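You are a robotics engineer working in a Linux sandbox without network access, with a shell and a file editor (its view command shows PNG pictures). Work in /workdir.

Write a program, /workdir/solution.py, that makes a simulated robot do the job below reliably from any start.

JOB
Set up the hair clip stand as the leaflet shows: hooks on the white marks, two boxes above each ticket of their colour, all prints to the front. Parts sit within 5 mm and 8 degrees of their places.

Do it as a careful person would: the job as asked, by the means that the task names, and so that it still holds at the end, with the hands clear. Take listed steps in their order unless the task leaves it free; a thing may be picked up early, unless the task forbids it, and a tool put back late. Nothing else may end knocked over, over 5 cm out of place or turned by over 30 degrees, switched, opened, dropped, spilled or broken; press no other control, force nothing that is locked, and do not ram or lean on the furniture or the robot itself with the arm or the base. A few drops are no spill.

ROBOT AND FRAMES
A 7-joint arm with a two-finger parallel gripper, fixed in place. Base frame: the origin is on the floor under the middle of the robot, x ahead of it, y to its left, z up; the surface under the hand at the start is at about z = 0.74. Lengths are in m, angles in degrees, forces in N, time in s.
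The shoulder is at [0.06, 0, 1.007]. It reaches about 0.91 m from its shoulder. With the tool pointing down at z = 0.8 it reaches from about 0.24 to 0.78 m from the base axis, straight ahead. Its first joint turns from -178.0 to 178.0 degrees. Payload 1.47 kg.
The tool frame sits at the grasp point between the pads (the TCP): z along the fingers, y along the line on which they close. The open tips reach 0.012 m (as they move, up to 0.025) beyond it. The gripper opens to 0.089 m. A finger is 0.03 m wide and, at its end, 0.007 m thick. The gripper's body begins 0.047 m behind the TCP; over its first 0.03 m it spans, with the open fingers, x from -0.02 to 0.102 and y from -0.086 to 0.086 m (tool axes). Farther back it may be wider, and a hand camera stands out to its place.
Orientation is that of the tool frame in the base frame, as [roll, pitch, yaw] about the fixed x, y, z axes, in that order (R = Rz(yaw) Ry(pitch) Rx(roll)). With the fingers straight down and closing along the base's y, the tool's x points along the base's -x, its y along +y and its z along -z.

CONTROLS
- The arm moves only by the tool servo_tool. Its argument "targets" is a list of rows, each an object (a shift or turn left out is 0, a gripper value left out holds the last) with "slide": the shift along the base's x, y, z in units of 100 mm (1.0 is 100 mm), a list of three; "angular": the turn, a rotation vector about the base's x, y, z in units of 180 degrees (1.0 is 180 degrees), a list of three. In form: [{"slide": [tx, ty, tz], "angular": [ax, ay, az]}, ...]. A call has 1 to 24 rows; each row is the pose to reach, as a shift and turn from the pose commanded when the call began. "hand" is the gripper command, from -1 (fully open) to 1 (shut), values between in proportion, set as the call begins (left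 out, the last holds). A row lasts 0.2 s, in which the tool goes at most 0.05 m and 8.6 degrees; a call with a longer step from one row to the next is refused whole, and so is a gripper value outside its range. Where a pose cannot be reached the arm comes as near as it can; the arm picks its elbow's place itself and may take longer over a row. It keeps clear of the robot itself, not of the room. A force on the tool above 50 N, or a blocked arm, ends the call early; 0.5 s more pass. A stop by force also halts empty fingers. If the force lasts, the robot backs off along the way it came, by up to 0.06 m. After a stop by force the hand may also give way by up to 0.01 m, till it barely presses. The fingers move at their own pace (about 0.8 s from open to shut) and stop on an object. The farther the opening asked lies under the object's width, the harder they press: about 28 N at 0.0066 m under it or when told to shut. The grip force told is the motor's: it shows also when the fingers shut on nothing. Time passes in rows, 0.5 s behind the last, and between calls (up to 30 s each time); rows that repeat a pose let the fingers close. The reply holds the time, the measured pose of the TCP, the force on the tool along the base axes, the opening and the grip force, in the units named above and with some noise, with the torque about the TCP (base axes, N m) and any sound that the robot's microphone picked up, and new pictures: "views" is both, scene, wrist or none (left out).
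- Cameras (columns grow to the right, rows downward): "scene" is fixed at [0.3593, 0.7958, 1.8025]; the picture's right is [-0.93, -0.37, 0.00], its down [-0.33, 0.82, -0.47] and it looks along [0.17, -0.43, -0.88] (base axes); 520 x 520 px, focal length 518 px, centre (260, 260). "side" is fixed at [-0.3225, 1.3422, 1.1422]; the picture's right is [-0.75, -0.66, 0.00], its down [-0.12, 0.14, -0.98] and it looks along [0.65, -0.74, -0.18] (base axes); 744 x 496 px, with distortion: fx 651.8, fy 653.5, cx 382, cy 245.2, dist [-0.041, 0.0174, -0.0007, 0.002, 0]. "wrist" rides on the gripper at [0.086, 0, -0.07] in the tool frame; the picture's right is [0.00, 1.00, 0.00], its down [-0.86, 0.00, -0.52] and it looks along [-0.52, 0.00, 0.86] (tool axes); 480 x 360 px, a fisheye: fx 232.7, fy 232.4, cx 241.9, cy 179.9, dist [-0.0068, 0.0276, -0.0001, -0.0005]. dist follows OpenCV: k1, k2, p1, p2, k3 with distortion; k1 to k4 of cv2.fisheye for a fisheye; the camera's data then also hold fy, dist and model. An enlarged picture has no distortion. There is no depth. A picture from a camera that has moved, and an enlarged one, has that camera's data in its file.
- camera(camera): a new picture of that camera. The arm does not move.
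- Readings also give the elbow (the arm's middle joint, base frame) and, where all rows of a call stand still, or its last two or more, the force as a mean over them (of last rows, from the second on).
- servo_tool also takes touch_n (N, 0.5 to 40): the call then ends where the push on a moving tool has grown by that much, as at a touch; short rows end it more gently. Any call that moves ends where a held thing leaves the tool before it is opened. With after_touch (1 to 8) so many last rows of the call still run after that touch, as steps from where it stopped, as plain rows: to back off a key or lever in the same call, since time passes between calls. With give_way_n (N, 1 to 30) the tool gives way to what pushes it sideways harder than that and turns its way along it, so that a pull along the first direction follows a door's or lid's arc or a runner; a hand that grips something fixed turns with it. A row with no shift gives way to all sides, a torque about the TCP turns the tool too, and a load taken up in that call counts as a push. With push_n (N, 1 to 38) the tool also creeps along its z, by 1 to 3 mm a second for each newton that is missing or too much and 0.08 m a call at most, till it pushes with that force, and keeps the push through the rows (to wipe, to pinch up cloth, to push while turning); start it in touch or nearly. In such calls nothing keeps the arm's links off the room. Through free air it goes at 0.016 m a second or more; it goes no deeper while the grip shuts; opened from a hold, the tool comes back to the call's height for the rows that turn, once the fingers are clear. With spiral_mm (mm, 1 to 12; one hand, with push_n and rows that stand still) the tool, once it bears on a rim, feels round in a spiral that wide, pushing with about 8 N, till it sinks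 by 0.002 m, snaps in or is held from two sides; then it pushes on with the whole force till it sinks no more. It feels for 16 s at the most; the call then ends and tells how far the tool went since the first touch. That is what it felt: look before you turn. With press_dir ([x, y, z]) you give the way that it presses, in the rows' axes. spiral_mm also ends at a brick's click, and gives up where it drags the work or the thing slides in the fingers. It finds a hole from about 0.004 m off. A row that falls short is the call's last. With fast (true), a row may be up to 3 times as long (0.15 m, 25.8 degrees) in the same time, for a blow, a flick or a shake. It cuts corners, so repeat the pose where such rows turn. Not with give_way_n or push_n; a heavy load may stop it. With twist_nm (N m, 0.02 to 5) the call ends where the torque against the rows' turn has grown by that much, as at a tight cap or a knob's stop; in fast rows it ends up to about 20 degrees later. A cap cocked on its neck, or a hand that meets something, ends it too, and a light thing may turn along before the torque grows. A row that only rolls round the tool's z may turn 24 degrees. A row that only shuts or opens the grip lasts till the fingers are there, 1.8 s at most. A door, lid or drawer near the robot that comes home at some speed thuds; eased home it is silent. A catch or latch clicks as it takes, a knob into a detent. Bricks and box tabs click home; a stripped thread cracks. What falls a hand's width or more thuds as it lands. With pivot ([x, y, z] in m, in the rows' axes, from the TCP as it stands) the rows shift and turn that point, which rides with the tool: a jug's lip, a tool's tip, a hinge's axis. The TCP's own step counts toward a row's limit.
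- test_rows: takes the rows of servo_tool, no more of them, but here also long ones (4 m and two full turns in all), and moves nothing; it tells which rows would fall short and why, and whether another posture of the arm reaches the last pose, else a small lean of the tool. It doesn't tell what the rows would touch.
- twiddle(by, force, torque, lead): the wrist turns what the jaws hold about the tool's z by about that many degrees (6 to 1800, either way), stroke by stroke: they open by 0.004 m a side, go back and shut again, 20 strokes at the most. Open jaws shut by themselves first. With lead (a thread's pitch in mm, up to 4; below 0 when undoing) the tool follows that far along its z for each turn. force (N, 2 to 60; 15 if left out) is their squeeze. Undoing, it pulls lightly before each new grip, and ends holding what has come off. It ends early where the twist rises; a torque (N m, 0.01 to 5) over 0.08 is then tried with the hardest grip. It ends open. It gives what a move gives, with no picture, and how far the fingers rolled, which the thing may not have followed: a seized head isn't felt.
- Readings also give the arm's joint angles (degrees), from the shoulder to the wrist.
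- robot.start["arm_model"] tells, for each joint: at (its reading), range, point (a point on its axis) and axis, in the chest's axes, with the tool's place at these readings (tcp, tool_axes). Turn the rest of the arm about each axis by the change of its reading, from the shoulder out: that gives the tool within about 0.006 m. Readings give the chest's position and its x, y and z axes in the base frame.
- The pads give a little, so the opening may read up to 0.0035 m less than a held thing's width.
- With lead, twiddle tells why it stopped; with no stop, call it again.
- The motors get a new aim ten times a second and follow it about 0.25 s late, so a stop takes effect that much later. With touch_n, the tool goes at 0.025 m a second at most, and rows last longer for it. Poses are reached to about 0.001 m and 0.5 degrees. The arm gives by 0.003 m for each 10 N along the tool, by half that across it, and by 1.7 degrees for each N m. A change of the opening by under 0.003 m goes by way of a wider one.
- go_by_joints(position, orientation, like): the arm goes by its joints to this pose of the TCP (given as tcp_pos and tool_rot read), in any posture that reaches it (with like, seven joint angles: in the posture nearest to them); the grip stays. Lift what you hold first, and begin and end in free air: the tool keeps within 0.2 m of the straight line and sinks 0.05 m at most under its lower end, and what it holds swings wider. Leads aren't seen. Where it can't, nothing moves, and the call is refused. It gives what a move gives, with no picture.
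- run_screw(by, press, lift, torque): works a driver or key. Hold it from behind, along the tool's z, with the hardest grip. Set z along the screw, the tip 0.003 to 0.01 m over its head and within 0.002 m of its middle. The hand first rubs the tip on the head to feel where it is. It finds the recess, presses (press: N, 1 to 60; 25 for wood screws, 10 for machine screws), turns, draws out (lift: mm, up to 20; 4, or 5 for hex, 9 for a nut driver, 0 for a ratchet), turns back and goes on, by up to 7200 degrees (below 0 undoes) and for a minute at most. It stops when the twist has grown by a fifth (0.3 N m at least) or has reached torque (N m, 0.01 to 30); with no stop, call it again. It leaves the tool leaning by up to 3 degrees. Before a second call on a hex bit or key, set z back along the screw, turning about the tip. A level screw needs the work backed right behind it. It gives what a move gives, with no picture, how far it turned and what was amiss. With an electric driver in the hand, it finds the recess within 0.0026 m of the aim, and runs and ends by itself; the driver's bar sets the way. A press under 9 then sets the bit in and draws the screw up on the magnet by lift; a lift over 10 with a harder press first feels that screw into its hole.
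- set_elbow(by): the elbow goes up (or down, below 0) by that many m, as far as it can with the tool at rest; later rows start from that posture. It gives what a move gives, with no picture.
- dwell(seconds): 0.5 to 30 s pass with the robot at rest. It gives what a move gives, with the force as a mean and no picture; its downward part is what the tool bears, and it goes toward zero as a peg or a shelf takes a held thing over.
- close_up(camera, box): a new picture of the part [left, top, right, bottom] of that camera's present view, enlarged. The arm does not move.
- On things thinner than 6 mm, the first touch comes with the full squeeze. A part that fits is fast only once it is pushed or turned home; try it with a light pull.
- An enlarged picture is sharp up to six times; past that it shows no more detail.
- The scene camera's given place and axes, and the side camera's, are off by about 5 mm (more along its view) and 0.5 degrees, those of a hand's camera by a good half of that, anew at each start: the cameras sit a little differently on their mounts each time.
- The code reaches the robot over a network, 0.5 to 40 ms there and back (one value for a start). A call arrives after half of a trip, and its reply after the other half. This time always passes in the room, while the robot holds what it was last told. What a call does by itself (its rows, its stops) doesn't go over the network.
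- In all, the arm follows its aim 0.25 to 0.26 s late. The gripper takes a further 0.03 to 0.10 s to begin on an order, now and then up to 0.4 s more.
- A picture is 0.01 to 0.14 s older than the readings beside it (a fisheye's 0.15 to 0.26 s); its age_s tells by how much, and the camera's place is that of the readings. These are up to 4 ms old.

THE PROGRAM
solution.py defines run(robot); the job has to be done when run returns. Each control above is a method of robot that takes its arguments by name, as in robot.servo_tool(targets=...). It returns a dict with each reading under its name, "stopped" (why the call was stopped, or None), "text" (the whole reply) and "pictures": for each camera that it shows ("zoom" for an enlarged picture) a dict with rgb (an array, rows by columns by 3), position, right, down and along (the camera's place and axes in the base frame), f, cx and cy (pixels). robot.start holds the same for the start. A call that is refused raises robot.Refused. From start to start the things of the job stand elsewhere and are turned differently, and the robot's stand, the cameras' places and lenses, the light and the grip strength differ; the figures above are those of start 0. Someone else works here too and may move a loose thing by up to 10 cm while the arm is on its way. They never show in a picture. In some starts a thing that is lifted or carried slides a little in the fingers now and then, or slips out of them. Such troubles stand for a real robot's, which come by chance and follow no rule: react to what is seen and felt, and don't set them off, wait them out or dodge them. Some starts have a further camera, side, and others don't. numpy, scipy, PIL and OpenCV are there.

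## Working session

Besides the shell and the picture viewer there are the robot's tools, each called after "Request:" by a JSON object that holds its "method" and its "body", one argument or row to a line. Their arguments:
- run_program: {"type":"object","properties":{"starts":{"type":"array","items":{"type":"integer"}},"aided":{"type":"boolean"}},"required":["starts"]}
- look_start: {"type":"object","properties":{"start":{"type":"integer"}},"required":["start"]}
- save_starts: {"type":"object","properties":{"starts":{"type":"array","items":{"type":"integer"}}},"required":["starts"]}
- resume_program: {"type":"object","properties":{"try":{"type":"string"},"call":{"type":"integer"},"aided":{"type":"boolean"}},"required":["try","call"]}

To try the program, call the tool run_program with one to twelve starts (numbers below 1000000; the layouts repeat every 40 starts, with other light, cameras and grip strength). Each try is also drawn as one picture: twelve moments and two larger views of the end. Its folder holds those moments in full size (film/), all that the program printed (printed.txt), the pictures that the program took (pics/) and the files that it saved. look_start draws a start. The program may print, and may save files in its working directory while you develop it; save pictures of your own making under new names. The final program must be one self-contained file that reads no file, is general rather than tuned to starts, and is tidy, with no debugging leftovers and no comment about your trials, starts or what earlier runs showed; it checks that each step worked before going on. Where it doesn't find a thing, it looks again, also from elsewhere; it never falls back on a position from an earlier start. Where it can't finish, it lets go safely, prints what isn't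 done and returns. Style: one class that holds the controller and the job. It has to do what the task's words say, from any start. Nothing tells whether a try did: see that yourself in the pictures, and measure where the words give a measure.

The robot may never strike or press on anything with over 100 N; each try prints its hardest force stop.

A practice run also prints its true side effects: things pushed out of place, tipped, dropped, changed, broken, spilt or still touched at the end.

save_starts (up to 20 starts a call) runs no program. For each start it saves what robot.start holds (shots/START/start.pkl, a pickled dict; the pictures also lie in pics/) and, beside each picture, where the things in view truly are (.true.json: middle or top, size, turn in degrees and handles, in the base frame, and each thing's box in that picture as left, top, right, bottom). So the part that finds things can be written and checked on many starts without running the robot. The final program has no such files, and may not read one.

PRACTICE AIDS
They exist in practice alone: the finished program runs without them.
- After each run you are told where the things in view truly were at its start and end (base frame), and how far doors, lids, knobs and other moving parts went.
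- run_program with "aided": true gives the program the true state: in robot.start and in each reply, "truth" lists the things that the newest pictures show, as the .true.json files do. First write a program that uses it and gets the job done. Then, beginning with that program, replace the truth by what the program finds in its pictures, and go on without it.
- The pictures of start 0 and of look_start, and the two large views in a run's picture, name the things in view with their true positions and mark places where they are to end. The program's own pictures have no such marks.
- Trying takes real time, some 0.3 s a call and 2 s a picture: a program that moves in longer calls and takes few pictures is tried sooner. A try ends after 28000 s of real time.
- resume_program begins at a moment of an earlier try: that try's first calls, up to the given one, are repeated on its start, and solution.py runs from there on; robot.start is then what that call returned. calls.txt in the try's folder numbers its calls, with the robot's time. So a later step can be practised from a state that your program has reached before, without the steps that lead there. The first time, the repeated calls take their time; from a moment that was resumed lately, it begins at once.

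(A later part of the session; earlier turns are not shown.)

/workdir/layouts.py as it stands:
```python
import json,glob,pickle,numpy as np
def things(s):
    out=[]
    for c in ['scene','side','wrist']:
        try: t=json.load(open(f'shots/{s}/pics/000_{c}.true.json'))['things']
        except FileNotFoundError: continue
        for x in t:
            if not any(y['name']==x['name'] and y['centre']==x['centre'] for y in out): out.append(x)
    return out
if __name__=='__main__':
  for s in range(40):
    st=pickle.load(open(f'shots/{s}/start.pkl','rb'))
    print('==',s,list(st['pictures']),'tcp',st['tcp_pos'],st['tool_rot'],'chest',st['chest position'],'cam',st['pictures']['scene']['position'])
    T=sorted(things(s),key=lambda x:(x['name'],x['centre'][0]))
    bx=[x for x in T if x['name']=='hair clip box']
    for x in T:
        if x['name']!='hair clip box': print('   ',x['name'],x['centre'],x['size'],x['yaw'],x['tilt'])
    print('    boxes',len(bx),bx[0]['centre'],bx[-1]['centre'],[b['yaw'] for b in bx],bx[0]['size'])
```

View /workdir/v/scenes0.png

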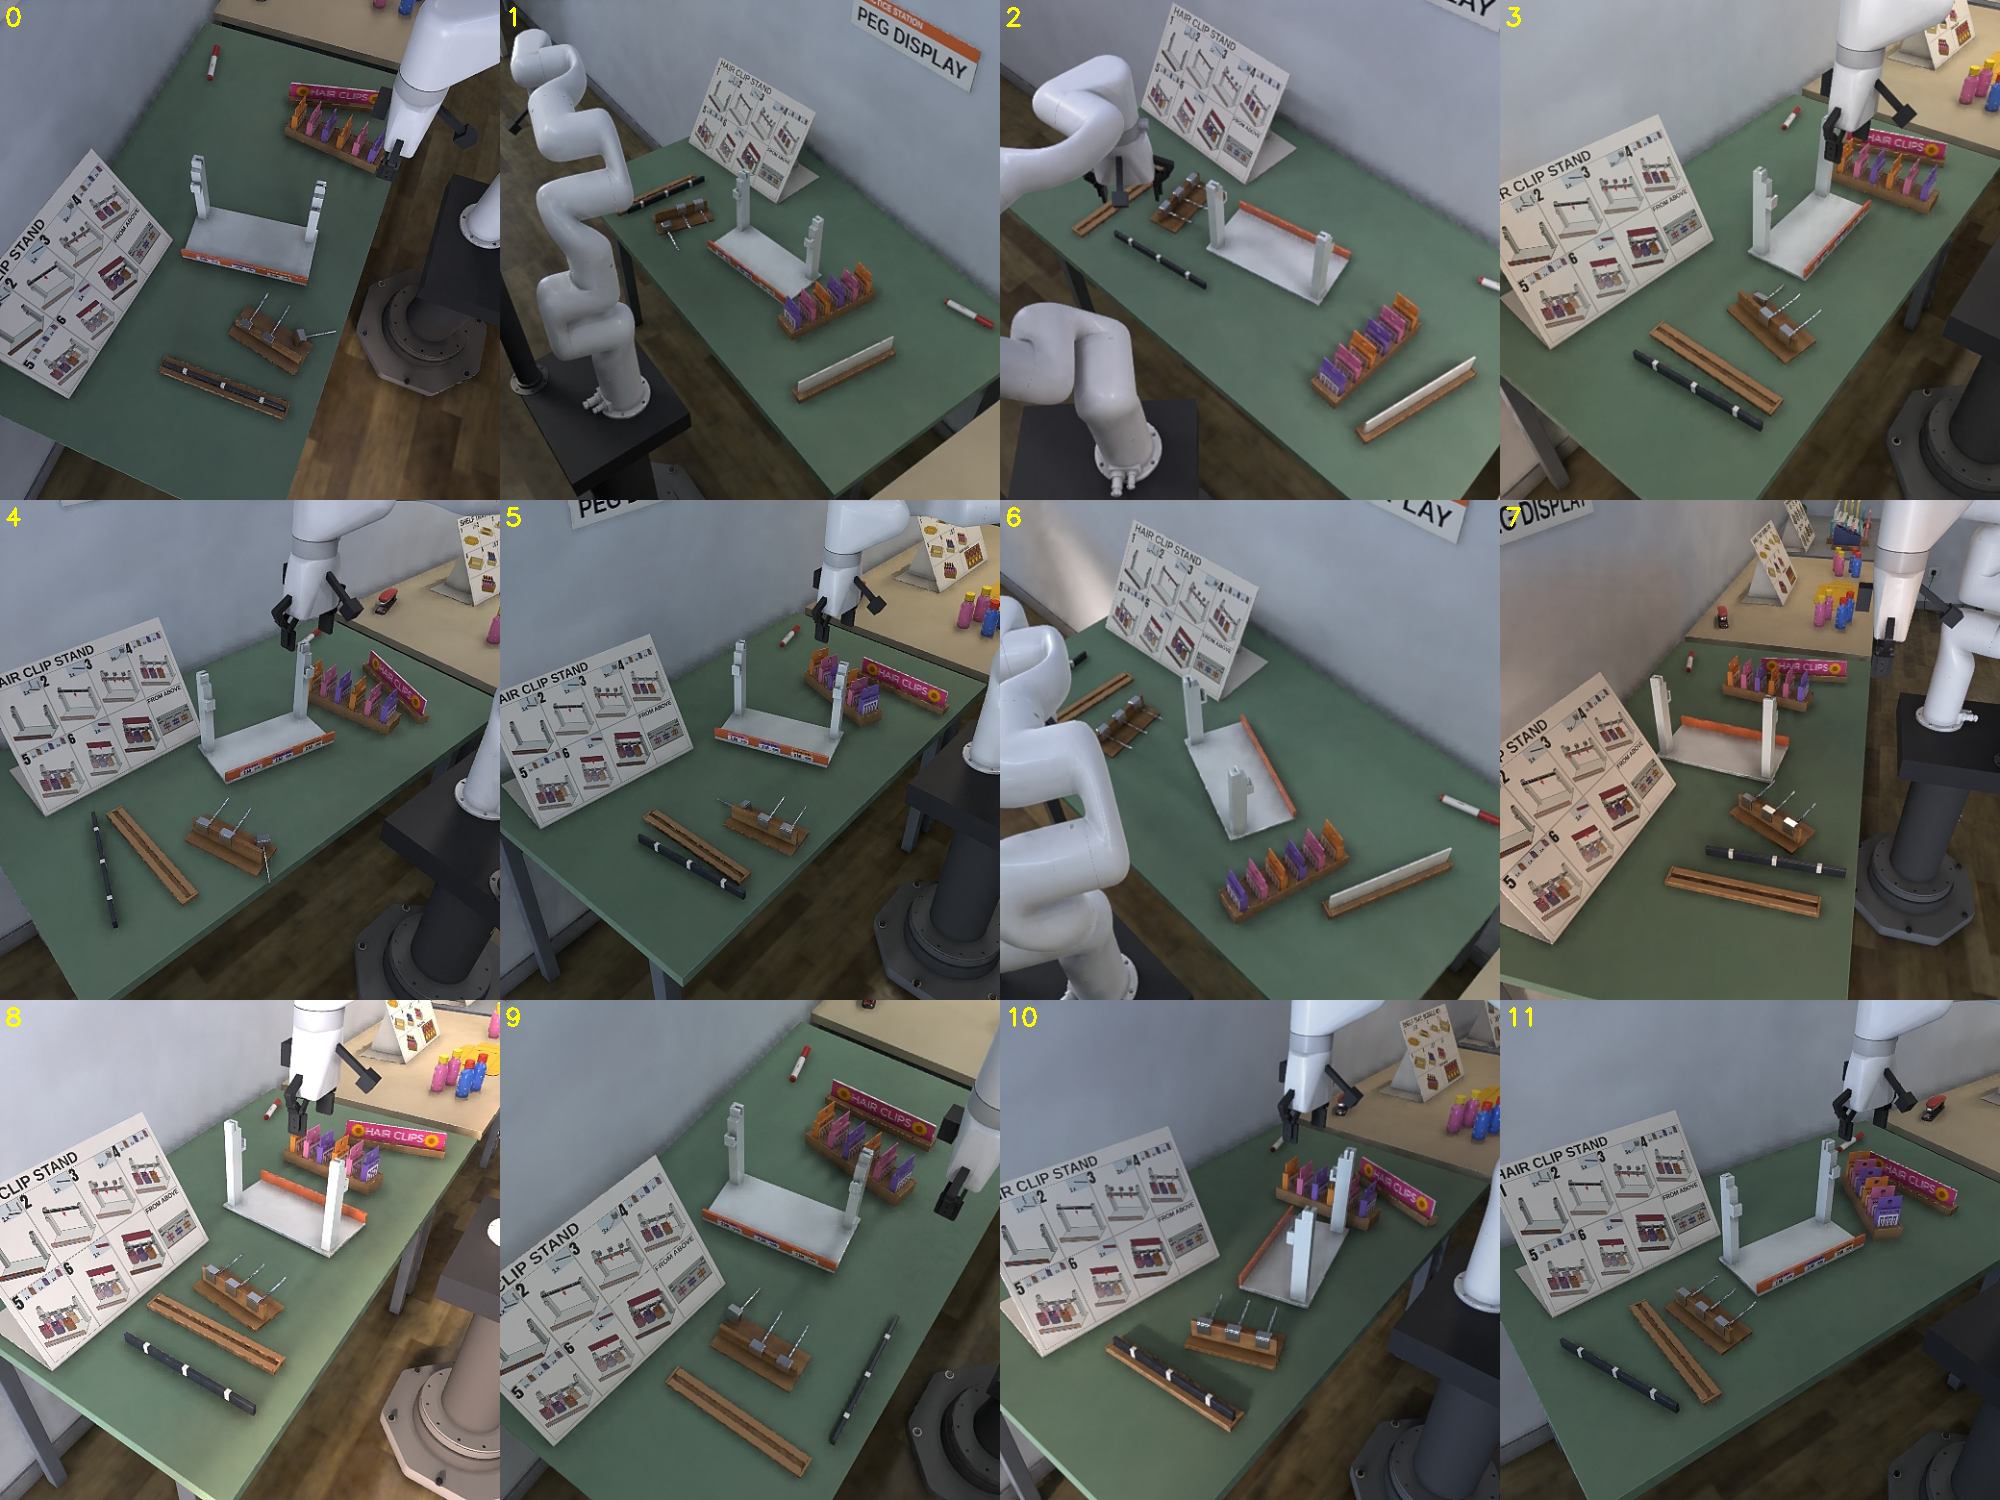

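```bash
cd /workdir; python3 -c "
from layouts import *
for s in range(40):
    st=pickle.load(open(f'shots/{s}/start.pkl','rb'))
    T=sorted(things(s),key=lambda x:(x['name'],x['centre'][0]))
    f=lambda x:'(%.2f,%.2f,%d%s)'%(x['centre'][0],x['centre'][1],x['yaw'],'' if x['tilt']<3 else ' T%d'%x['tilt'])
    g=lambda n:[x for x in T if x['name']==n]
    b=g('hair clip box')
    print(s,'S' if 'side' in st['pictures'] else '-','stand',*map(f,g('peg stand')),'z',g('peg stand')[0]['centre'][2],'bar',*map(f,g('hook bar')),[x['centre'][2] for x in g('hook bar')],'sign',*map(f,g('header sign')),'hk',*map(f,g('bar hook')),'box',len(b),f(b[0]),f(b[-1]), set(x['name'] for x in T)-{'peg stand','hook bar','header sign','bar hook','hair clip box','hook holder','slotted carton','sign holder','bar holder'})
"
```

```text
0 S stand (0.57,0.26,-172) z 0.85 bar (0.50,0.60,2) [0.755] sign (0.52,-0.24,-166) hk (0.36,0.42,-54 T17) (0.44,0.44,-11) (0.50,0.43,-11) box 6 (0.37,-0.09,-98) (0.59,-0.12,-98) set()
1 S stand (0.58,0.15,-81) z 0.85 bar (0.51,0.55,-1) [0.751] sign (0.52,-0.26,173) hk (0.42,0.38,-8 T17) (0.49,0.41,-14) (0.54,0.39,-14) box 6 (0.51,-0.07,-94) (0.72,-0.09,-94) set()
2 S stand (0.52,-0.32,55) z 0.85 bar (0.51,-0.04,53) [0.751] sign (0.13,-0.57,119) hk (0.62,-0.09,-36) (0.67,-0.12,-36) (0.71,-0.15,-36) box 6 (0.17,-0.40,-140) (0.31,-0.57,-140) set()
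3 S stand (0.52,0.16,-89) z 0.85 bar (0.45,0.65,5) [0.751] sign (0.52,-0.27,-166) hk (0.37,0.43,-12) (0.42,0.42,-12) (0.47,0.39,0 T17) box 6 (0.35,-0.10,-86) (0.57,-0.08,-86) set()
4 S stand (0.50,0.25,-100) z 0.85 bar (0.43,0.72,160) [0.751] sign (0.44,-0.17,160) hk (0.24,0.48,-122 T14) (0.33,0.48,18) (0.38,0.49,18) box 6 (0.36,-0.04,-79) (0.58,0.00,-79) set()
5 S stand (0.51,0.27,-162) z 0.85 bar (0.37,0.74,-173) [0.751] sign (0.37,-0.11,178) hk (0.27,0.52,10) (0.33,0.52,10) (0.42,0.55,89 T17) box 6 (0.38,0.06,-108) (0.59,-0.01,-108) set()
6 S stand (0.56,0.16,67) z 0.85 bar (0.43,0.71,8) [0.751] sign (0.58,-0.25,158) hk (0.43,0.42,9) (0.48,0.43,9) (0.54,0.44,9) box 6 (0.34,-0.06,-105) (0.56,-0.12,-105) set()
7 S stand (0.60,0.30,-6) z 0.85 bar (0.41,0.61,2) [0.751] sign (0.47,-0.15,-171) hk (0.38,0.51,-28) (0.42,0.48,-28) (0.47,0.46,-28) box 6 (0.45,0.02,-99) (0.66,-0.02,-99) set()
8 S stand (0.52,0.20,-6) z 0.85 bar (0.44,0.69,0) [0.751] sign (0.45,-0.24,-165) hk (0.41,0.47,-9) (0.46,0.47,-9) (0.52,0.46,-9) box 6 (0.42,-0.01,-98) (0.64,-0.04,-98) set()
9 S stand (0.67,0.14,-172) z 0.85 bar (0.36,0.35,-86) [0.751] sign (0.64,-0.24,179) hk (0.49,0.38,3) (0.54,0.38,3) (0.62,0.35,-1 T17) box 6 (0.51,-0.07,-101) (0.72,-0.11,-101) set()
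10 S stand (0.42,0.15,104) z 0.85 bar (0.40,0.57,3) [0.755] sign (0.38,-0.22,158) hk (0.33,0.38,21) (0.38,0.40,21) (0.43,0.42,21) box 6 (0.38,-0.07,-88) (0.60,-0.07,-88) set()
11 S stand (0.49,0.28,-91) z 0.85 bar (0.41,0.75,-158) [0.751] sign (0.52,-0.14,-176) hk (0.38,0.51,9) (0.43,0.52,9) (0.49,0.53,9) box 6 (0.42,0.06,-117) (0.62,-0.04,-117) set()
12 S stand (0.53,0.16,-137) z 0.85 bar (0.42,0.55,3) [0.755] sign (0.44,-0.30,-155) hk (0.37,0.42,7) (0.43,0.42,7) (0.48,0.43,7) box 6 (0.32,-0.12,-96) (0.54,-0.14,-96) set()
13 S stand (0.57,0.15,-160) z 0.85 bar (0.43,0.62,-8) [0.755] sign (0.45,-0.22,160) hk (0.37,0.39,26) (0.42,0.41,26) (0.47,0.44,26) box 6 (0.31,-0.10,-84) (0.53,-0.07,-84) set()
14 S stand (0.50,0.23,89) z 0.85 bar (0.49,0.72,8) [0.751] sign (0.46,-0.20,-166) hk (0.33,0.46,30) (0.38,0.49,30) (0.42,0.52,30) box 6 (0.37,-0.01,-111) (0.57,-0.09,-111) set()
15 S stand (0.50,0.28,-163) z 0.85 bar (0.51,0.58,5) [0.751] sign (0.45,-0.15,-177) hk (0.38,0.47,2) (0.43,0.48,2) (0.49,0.48,2) box 6 (0.44,-0.02,-101) (0.66,-0.06,-101) set()
16 S stand (0.59,0.24,-14) z 0.85 bar (0.52,0.67,-14) [0.755] sign (0.47,-0.20,175) hk (0.40,0.52,-32) (0.44,0.49,-32) (0.49,0.46,-32) box 6 (0.33,-0.08,-64) (0.53,0.02,-64) set()
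17 S stand (0.44,0.29,0) z 0.85 bar (0.42,0.67,-6) [0.751] sign (0.42,-0.16,162) hk (0.25,0.47,-15 T10) (0.34,0.43,9) (0.40,0.44,9) box 6 (0.35,0.03,-91) (0.57,0.03,-91) set()
18 S stand (0.56,-0.35,90) z 0.85 bar (0.92,0.03,-67) [0.751] sign (0.30,-0.60,141) hk (0.61,-0.02,-41) (0.65,-0.06,-41) (0.69,-0.09,-41) box 6 (0.27,-0.39,-136) (0.42,-0.55,-136) set()
19 S stand (0.52,0.20,158) z 0.85 bar (0.54,0.65,174) [0.751] sign (0.48,-0.30,-179) hk (0.45,0.42,-8) (0.50,0.41,-8) (0.56,0.40,-8) box 6 (0.45,-0.08,-69) (0.65,-0.00,-69) set()
20 S stand (0.48,0.22,86) z 0.85 bar (0.42,0.61,2) [0.755] sign (0.46,-0.23,-173) hk (0.40,0.47,-7) (0.45,0.46,-7) (0.50,0.45,-7) box 6 (0.32,-0.14,-72) (0.53,-0.07,-72) set()
21 S stand (0.53,0.16,92) z 0.85 bar (0.52,0.70,153) [0.751] sign (0.54,-0.23,169) hk (0.45,0.48,-143 T15) (0.53,0.43,-24) (0.57,0.41,-24) box 6 (0.30,-0.06,-97) (0.52,-0.09,-97) set()
22 S stand (0.54,0.28,-166) z 0.85 bar (0.24,0.51,85) [0.751] sign (0.39,-0.09,157) hk (0.32,0.53,-31) (0.36,0.50,-31) (0.41,0.47,-31) box 6 (0.42,0.04,-91) (0.64,0.04,-91) set()
23 S stand (0.48,0.33,179) z 0.85 bar (0.49,0.64,180) [0.751] sign (0.55,0.00,161) hk (0.34,0.52,14) (0.39,0.53,14) (0.48,0.56,84 T17) box 6 (0.33,0.17,-98) (0.55,0.14,-98) set()
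24 S stand (0.52,0.11,170) z 0.85 bar (0.51,0.58,2) [0.755] sign (0.59,-0.21,157) hk (0.40,0.37,-8) (0.46,0.36,-8) (0.51,0.36,-8) box 6 (0.51,-0.08,-85) (0.72,-0.07,-85) set()
25 S stand (0.57,0.31,83) z 0.85 bar (0.16,0.53,40) [0.755] sign (0.78,-0.04,-119) hk (0.21,0.38,7) (0.27,0.39,7) (0.32,0.39,7) box 6 (0.56,-0.02,-47) (0.72,0.13,-47) set()
26 S stand (0.69,0.00,55) z 0.85 bar (0.59,0.39,-6) [0.755] sign (0.62,-0.46,-155) hk (0.46,0.23,13) (0.51,0.24,13) (0.56,0.26,13) box 6 (0.43,-0.27,-87) (0.65,-0.26,-87) set()
27 S stand (0.51,0.33,169) z 0.85 bar (0.44,0.74,4) [0.751] sign (0.52,-0.12,179) hk (0.28,0.52,-26 T17) (0.36,0.52,-27) (0.41,0.50,-27) box 6 (0.40,0.01,-100) (0.62,-0.03,-100) set()
28 S stand (0.54,0.27,23) z 0.85 bar (0.46,0.76,-14) [0.751] sign (0.52,-0.18,150) hk (0.32,0.46,26) (0.37,0.49,26) (0.42,0.51,26) box 6 (0.36,0.05,-93) (0.58,0.04,-93) set()
29 S stand (0.47,0.15,31) z 0.85 bar (0.29,0.45,-87) [0.751] sign (0.56,-0.18,-154) hk (0.37,0.47,5) (0.43,0.47,5) (0.48,0.48,5) box 6 (0.38,-0.05,-89) (0.60,-0.04,-89) set()
30 S stand (0.35,0.38,169) z 0.85 bar (-0.00,0.68,35) [0.755] sign (0.66,0.12,-155) hk (0.14,0.52,75) (0.16,0.58,75) (0.17,0.63,75) box 6 (0.47,0.15,-49) (0.64,0.29,-49) set()
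31 S stand (0.48,0.19,-84) z 0.85 bar (0.44,0.70,25) [0.751] sign (0.42,-0.24,-159) hk (0.24,0.48,-117 T14) (0.32,0.46,-3) (0.38,0.42,-7 T17) box 6 (0.37,-0.10,-88) (0.59,-0.09,-88) set()
32 S stand (0.50,0.13,143) z 0.85 bar (0.61,0.47,-89) [0.751] sign (0.51,-0.24,164) hk (0.40,0.43,-28) (0.45,0.39,-34 T17) (0.50,0.38,-28) box 6 (0.36,-0.10,-92) (0.58,-0.10,-92) set()
33 S stand (0.53,0.30,-4) z 0.85 bar (0.43,0.70,4) [0.755] sign (0.52,-0.10,-172) hk (0.32,0.56,-11) (0.37,0.55,-11) (0.42,0.54,-11) box 6 (0.28,0.03,-98) (0.50,-0.01,-98) set()
34 S stand (0.32,-0.48,-122) z 0.85 bar (0.42,-0.25,7) [0.751] sign (-0.09,-0.47,92) hk (0.53,-0.49,-64 T17) (0.53,-0.38,-80) (0.54,-0.43,-80) box 6 (0.03,-0.49,161) (0.10,-0.28,161) set()
35 S stand (0.56,0.15,72) z 0.85 bar (0.54,0.67,21) [0.751] sign (0.58,-0.28,178) hk (0.39,0.39,10) (0.45,0.40,10) (0.50,0.41,10) box 6 (0.42,-0.17,-74) (0.64,-0.12,-74) set()
36 S stand (0.67,0.03,-177) z 0.85 bar (0.54,0.47,-3) [0.755] sign (0.58,-0.35,-164) hk (0.44,0.28,20) (0.49,0.30,20) (0.54,0.32,20) box 6 (0.49,-0.12,-110) (0.69,-0.20,-110) set()
37 S stand (0.27,-0.47,7) z 0.85 bar (0.79,-0.47,-101) [0.751] sign (-0.15,-0.38,64) hk (0.51,-0.44,-75 T17) (0.53,-0.37,-72) (0.55,-0.50,-52 T17) box 6 (0.04,-0.37,-177) (0.06,-0.59,-177) set()
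38 S stand (0.47,0.28,-112) z 0.85 bar (0.38,0.69,-9) [0.755] sign (0.39,-0.15,179) hk (0.37,0.51,-26 T17) (0.43,0.53,-22) (0.48,0.51,-22) box 6 (0.27,-0.01,-80) (0.49,0.03,-80) set()
39 S stand (0.47,0.18,-18) z 0.85 bar (0.38,0.62,16) [0.755] sign (0.41,-0.20,175) hk (0.37,0.47,-37) (0.41,0.43,-37) (0.46,0.40,-37) box 6 (0.39,-0.04,-89) (0.61,-0.04,-89) set()
```

View /workdir/v/scenes12.png

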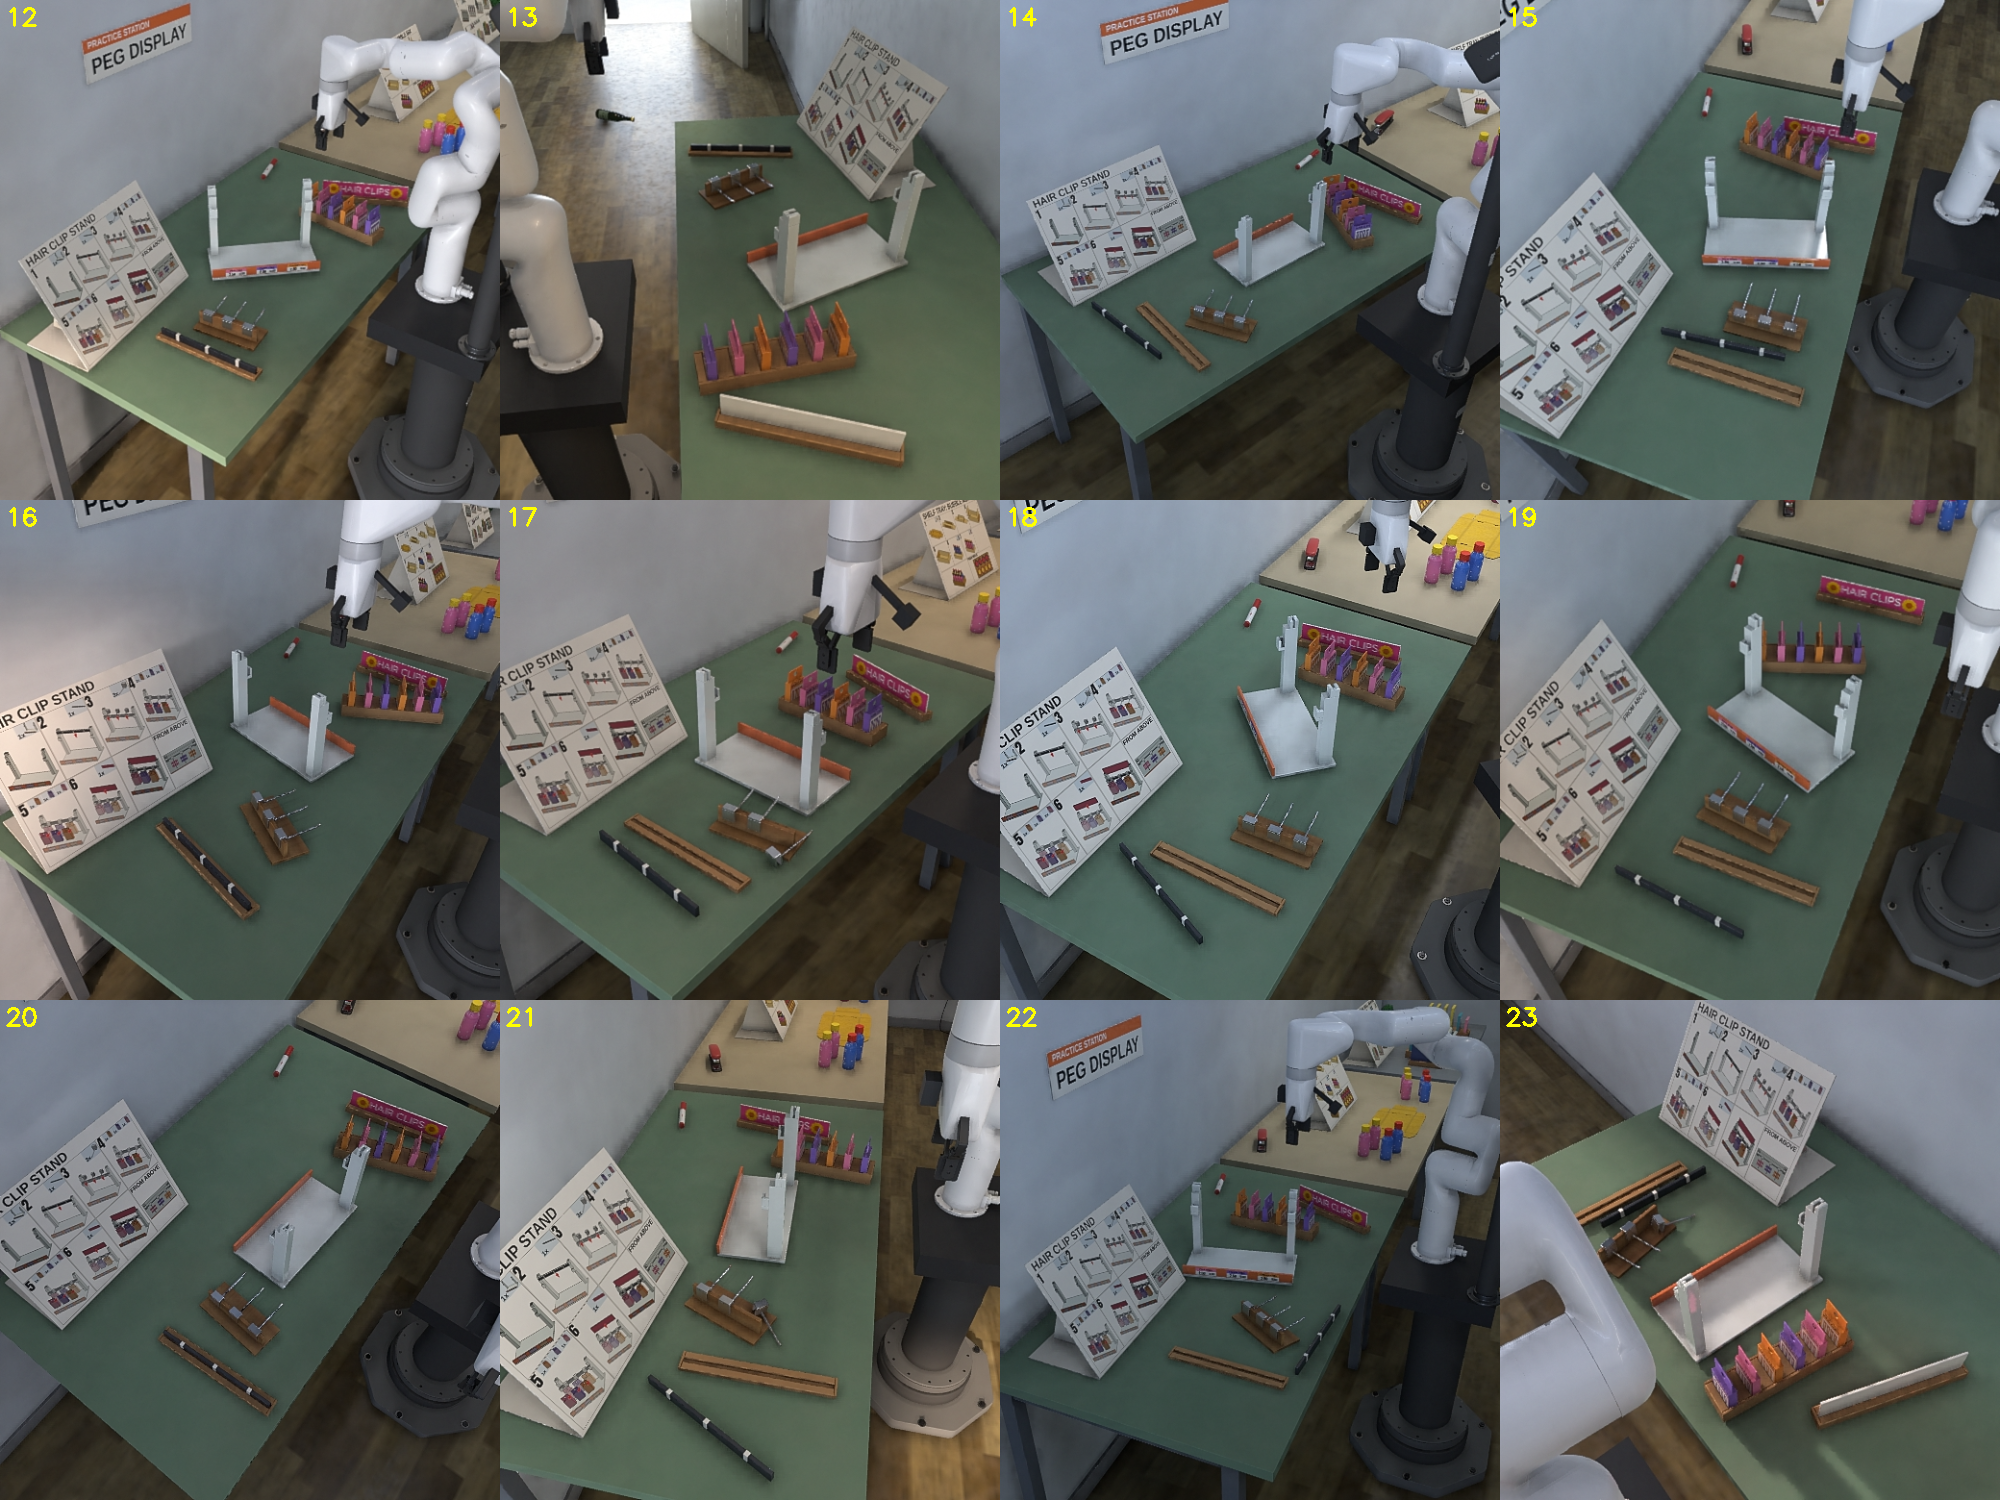

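View /workdir/v/scenes24.png

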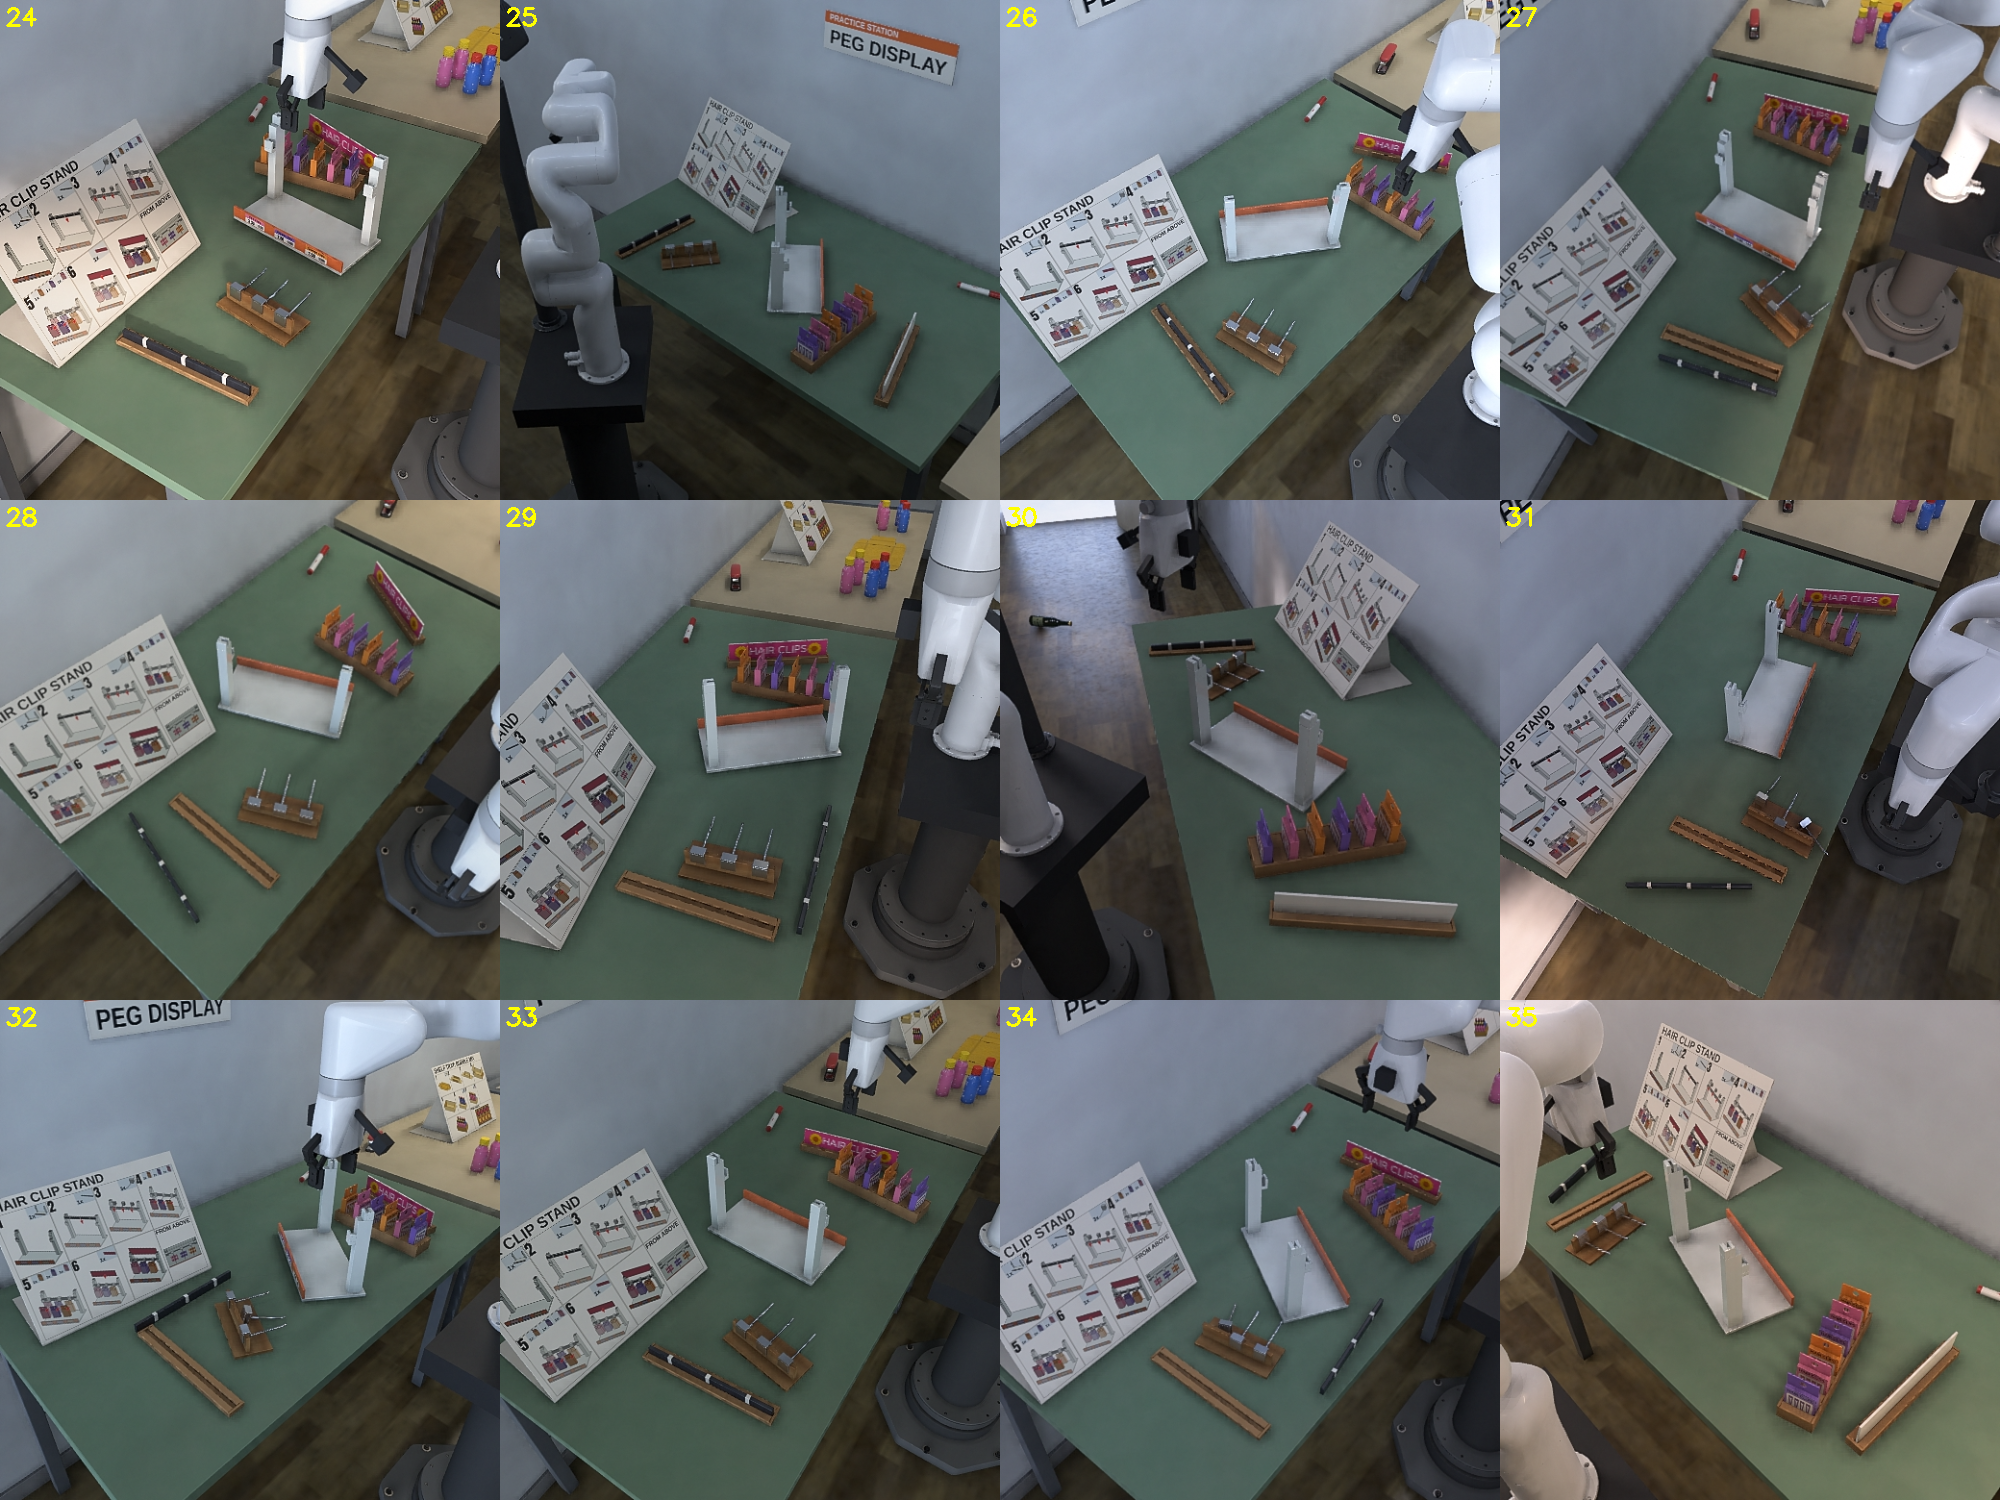

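```bash
cd /workdir; cat > solution.py <<'EOF'
import numpy as np, cv2
def run(robot):
    for cam,box in [('side',[100,175,330,345]),('side',[110,195,220,275]),('side',[200,190,310,270]),('side',[125,255,235,335]),('side',[215,245,325,325]),
                    ('side',[315,195,485,335]),('side',[330,300,470,360]),('side',[465,215,595,300]),
                    ('scene',[240,295,360,395]),('scene',[180,155,345,305]),('scene',[290,75,410,185])]:
        r=robot.close_up(camera=cam,box=box)
        p=r['pictures']['zoom']
        print({k:(v if k!='rgb' else v.shape) for k,v in p.items()}, r['time_s'] if 'time_s' in r else None)
    print(r.keys(), r['text'])
EOF
```

```text
(no output)
```

Request:
{"method": "run_program", "body": {
  "starts": [0],
  "aided": true
}}

```text
start 0: the program ran to its end; ended at 0 s after 11 calls; force stops 0; side effects: none; picture: runs/004_start0/film.png
truly, at the start (base frame, m): peg stand middle [0.575, 0.263, 0.85], turned -172.0 degrees; hook bar middle [0.502, 0.601, 0.755], turned 2.0 degrees; header sign middle [0.517, -0.244, 0.775], turned -166.0 degrees; bar hook middle [0.358, 0.424, 0.752], turned -54.0 degrees; hair clip box middle [0.417, -0.094, 0.794], turned -98.0 degrees; hair clip box middle [0.548, -0.112, 0.794], turned -98.0 degrees; bar hook middle [0.442, 0.439, 0.773], turned -11.0 degrees; hair clip box middle [0.373, -0.088, 0.794], turned -98.0 degrees; hair clip box middle [0.504, -0.106, 0.794], turned -98.0 degrees; bar hook middle [0.496, 0.429, 0.773], turned -11.0 degrees; hair clip box middle [0.461, -0.1, 0.794], turned -98.0 degrees; hair clip box middle [0.591, -0.118, 0.794], turned -98.0 degrees
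truly, at the end (base frame, m): peg stand middle [0.575, 0.263, 0.85], turned -172.0 degrees; hook bar middle [0.502, 0.601, 0.755], turned 2.0 degrees; header sign middle [0.517, -0.244, 0.775], turned -166.0 degrees; bar hook middle [0.358, 0.424, 0.752], turned -54.0 degrees; hair clip box middle [0.417, -0.094, 0.794], turned -98.0 degrees; hair clip box middle [0.548, -0.112, 0.794], turned -98.0 degrees; bar hook middle [0.442, 0.439, 0.773], turned -11.0 degrees; hair clip box middle [0.373, -0.088, 0.794], turned -98.0 degrees; hair clip box middle [0.504, -0.106, 0.794], turned -98.0 degrees; bar hook middle [0.496, 0.429, 0.773], turned -11.0 degrees; hair clip box middle [0.461, -0.1, 0.794], turned -98.0 degrees; hair clip box middle [0.591, -0.118, 0.794], turned -98.0 degrees
3225,  1.3422,  1.1422]), 'right': array([-0.7501, -0.6613,  0.    ]), 'down': array([-0.1217,  0.138 , -0.9829]), 'along': array([ 0.65  , -0.7373, -0.184 ]), 'f': 4066.8, 'cx': 1167.4, 'cy': 344.8, 'age_s': 0.04, 'rgb': (500, 744, 3)} None
{'position': array([-0.3225,  1.3422,  1.1422]), 'right': array([-0.7501, -0.6613,  0.    ]), 'down': array([-0.1217,  0.138 , -0.9829]), 'along': array([ 0.65  , -0.7373, -0.184 ]), 'f': 4045.5, 'cx': 1634.9, 'cy': -60.9, 'age_s': 0.047, 'rgb': (500, 744, 3)} None
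{'position': array([-0.3225,  1.3422,  1.1422]), 'right': array([-0.7501, -0.6613,  0.    ]), 'down': array([-0.1217,  0.138 , -0.9829]), 'along': array([ 0.65  , -0.7373, -0.184 ]), 'f': 4066.8, 'cx': 1073.6, 'cy': 0.9, 'age_s': 0.03, 'rgb': (500, 744, 3)} None
{'position': array([-0.3225,  1.3422,  1.1422]), 'right': array([-0.7501, -0.6613,  0.    ]), 'down': array([-0.1217,  0.138 , -0.9829]), 'along': array([ 0.65  , -0.7373, -0.184 ]), 'f': 2331.6, 'cx': 307.8, 'cy': 179.2, 'age_s': 0.037, 'rgb': (500, 744, 3)} None
{'position': array([-0.3225,  1.3422,  1.1422]), 'right': array([-0.7501, -0.6613,  0.    ]), 'down': array([-0.1217,  0.138 , -0.9829]), 'along': array([ 0.65  , -0.7373, -0.184 ]), 'f': 3457.0, 'cx': 276.6, 'cy': -199.4, 'age_s': 0.021, 'rgb': (500, 744, 3)} None
{'position': array([-0.3225,  1.3422,  1.1422]), 'right': array([-0.7501, -0.6613,  0.    ]), 'down': array([-0.1217,  0.138 , -0.9829]), 'along': array([ 0.65  , -0.7373, -0.184 ]), 'f': 3714.1, 'cx': -472.9, 'cy': 179.6, 'age_s': 0.037, 'rgb': (500, 744, 3)} None
{'position': array([0.3593, 0.7958, 1.8025]), 'right': array([-0.9297, -0.3684,  0.    ]), 'down': array([-0.3259,  0.8225, -0.4661]), 'along': array([ 0.1717, -0.4333, -0.8847]), 'f': 2245.1, 'cx': 86.7, 'cy': -108.3, 'age_s': 0.05, 'rgb': (520, 520, 3)} None
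{'position': array([0.3593, 0.7958, 1.8025]), 'right': array([-0.9297, -0.3684,  0.    ]), 'down': array([-0.3259,  0.8225, -0.4661]), 'along': array([ 0.1717, -0.4333, -0.8847]), 'f': 1632.8, 'cx': 252.1, 'cy': 354.5, 'age_s': 0.023, 'rgb': (520, 520, 3)} None
{'position': array([0.3593, 0.7958, 1.8025]), 'right': array([-0.9297, -0.3684,  0.    ]), 'down': array([-0.3259,  0.8225, -0.4661]), 'along': array([ 0.1717, -0.4333, -0.8847]), 'f': 2245.1, 'cx': -130.0, 'cy': 823.3, 'age_s': 0.03, 'rgb': (520, 520, 3)} None
dict_keys(['stopped', 'text', '4.33 times; it has an f, cx and cy of its own', 'truth', 'pictures']) 4.33 times; it has an f, cx and cy of its own
```

```bash
cd /workdir; ls runs/004_start0 runs/004_start0/pics; python3 -c "
import cv2,glob,numpy as np
f=sorted(glob.glob('runs/004_start0/pics/*zoom*.png'))
I=[cv2.imread(x) for x in f]
cv2.imwrite('v/a.png',np.vstack([np.hstack(I[1:3]),np.hstack(I[3:5])]))
cv2.imwrite('v/b.png',np.vstack([np.hstack([I[0],I[5]]),np.hstack(I[6:8])]))
cv2.imwrite('v/c.png',np.hstack(I[8:11]))
"
```

```text
runs/004_start0:
calls.txt
film
film.png
pics
printed.txt
solution.py

runs/004_start0/pics:
000_scene.json
000_scene.png
000_side.json
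000_side.png
000_wrist.json
000_wrist.png
001_zoom.json
001_zoom.png
002_zoom.json
002_zoom.png
003_zoom.json
003_zoom.png
004_zoom.json
004_zoom.png
005_zoom.json
005_zoom.png
006_zoom.json
006_zoom.png
007_zoom.json
007_zoom.png
008_zoom.json
008_zoom.png
009_zoom.json
009_zoom.png
010_zoom.json
010_zoom.png
011_zoom.json
011_zoom.png
```

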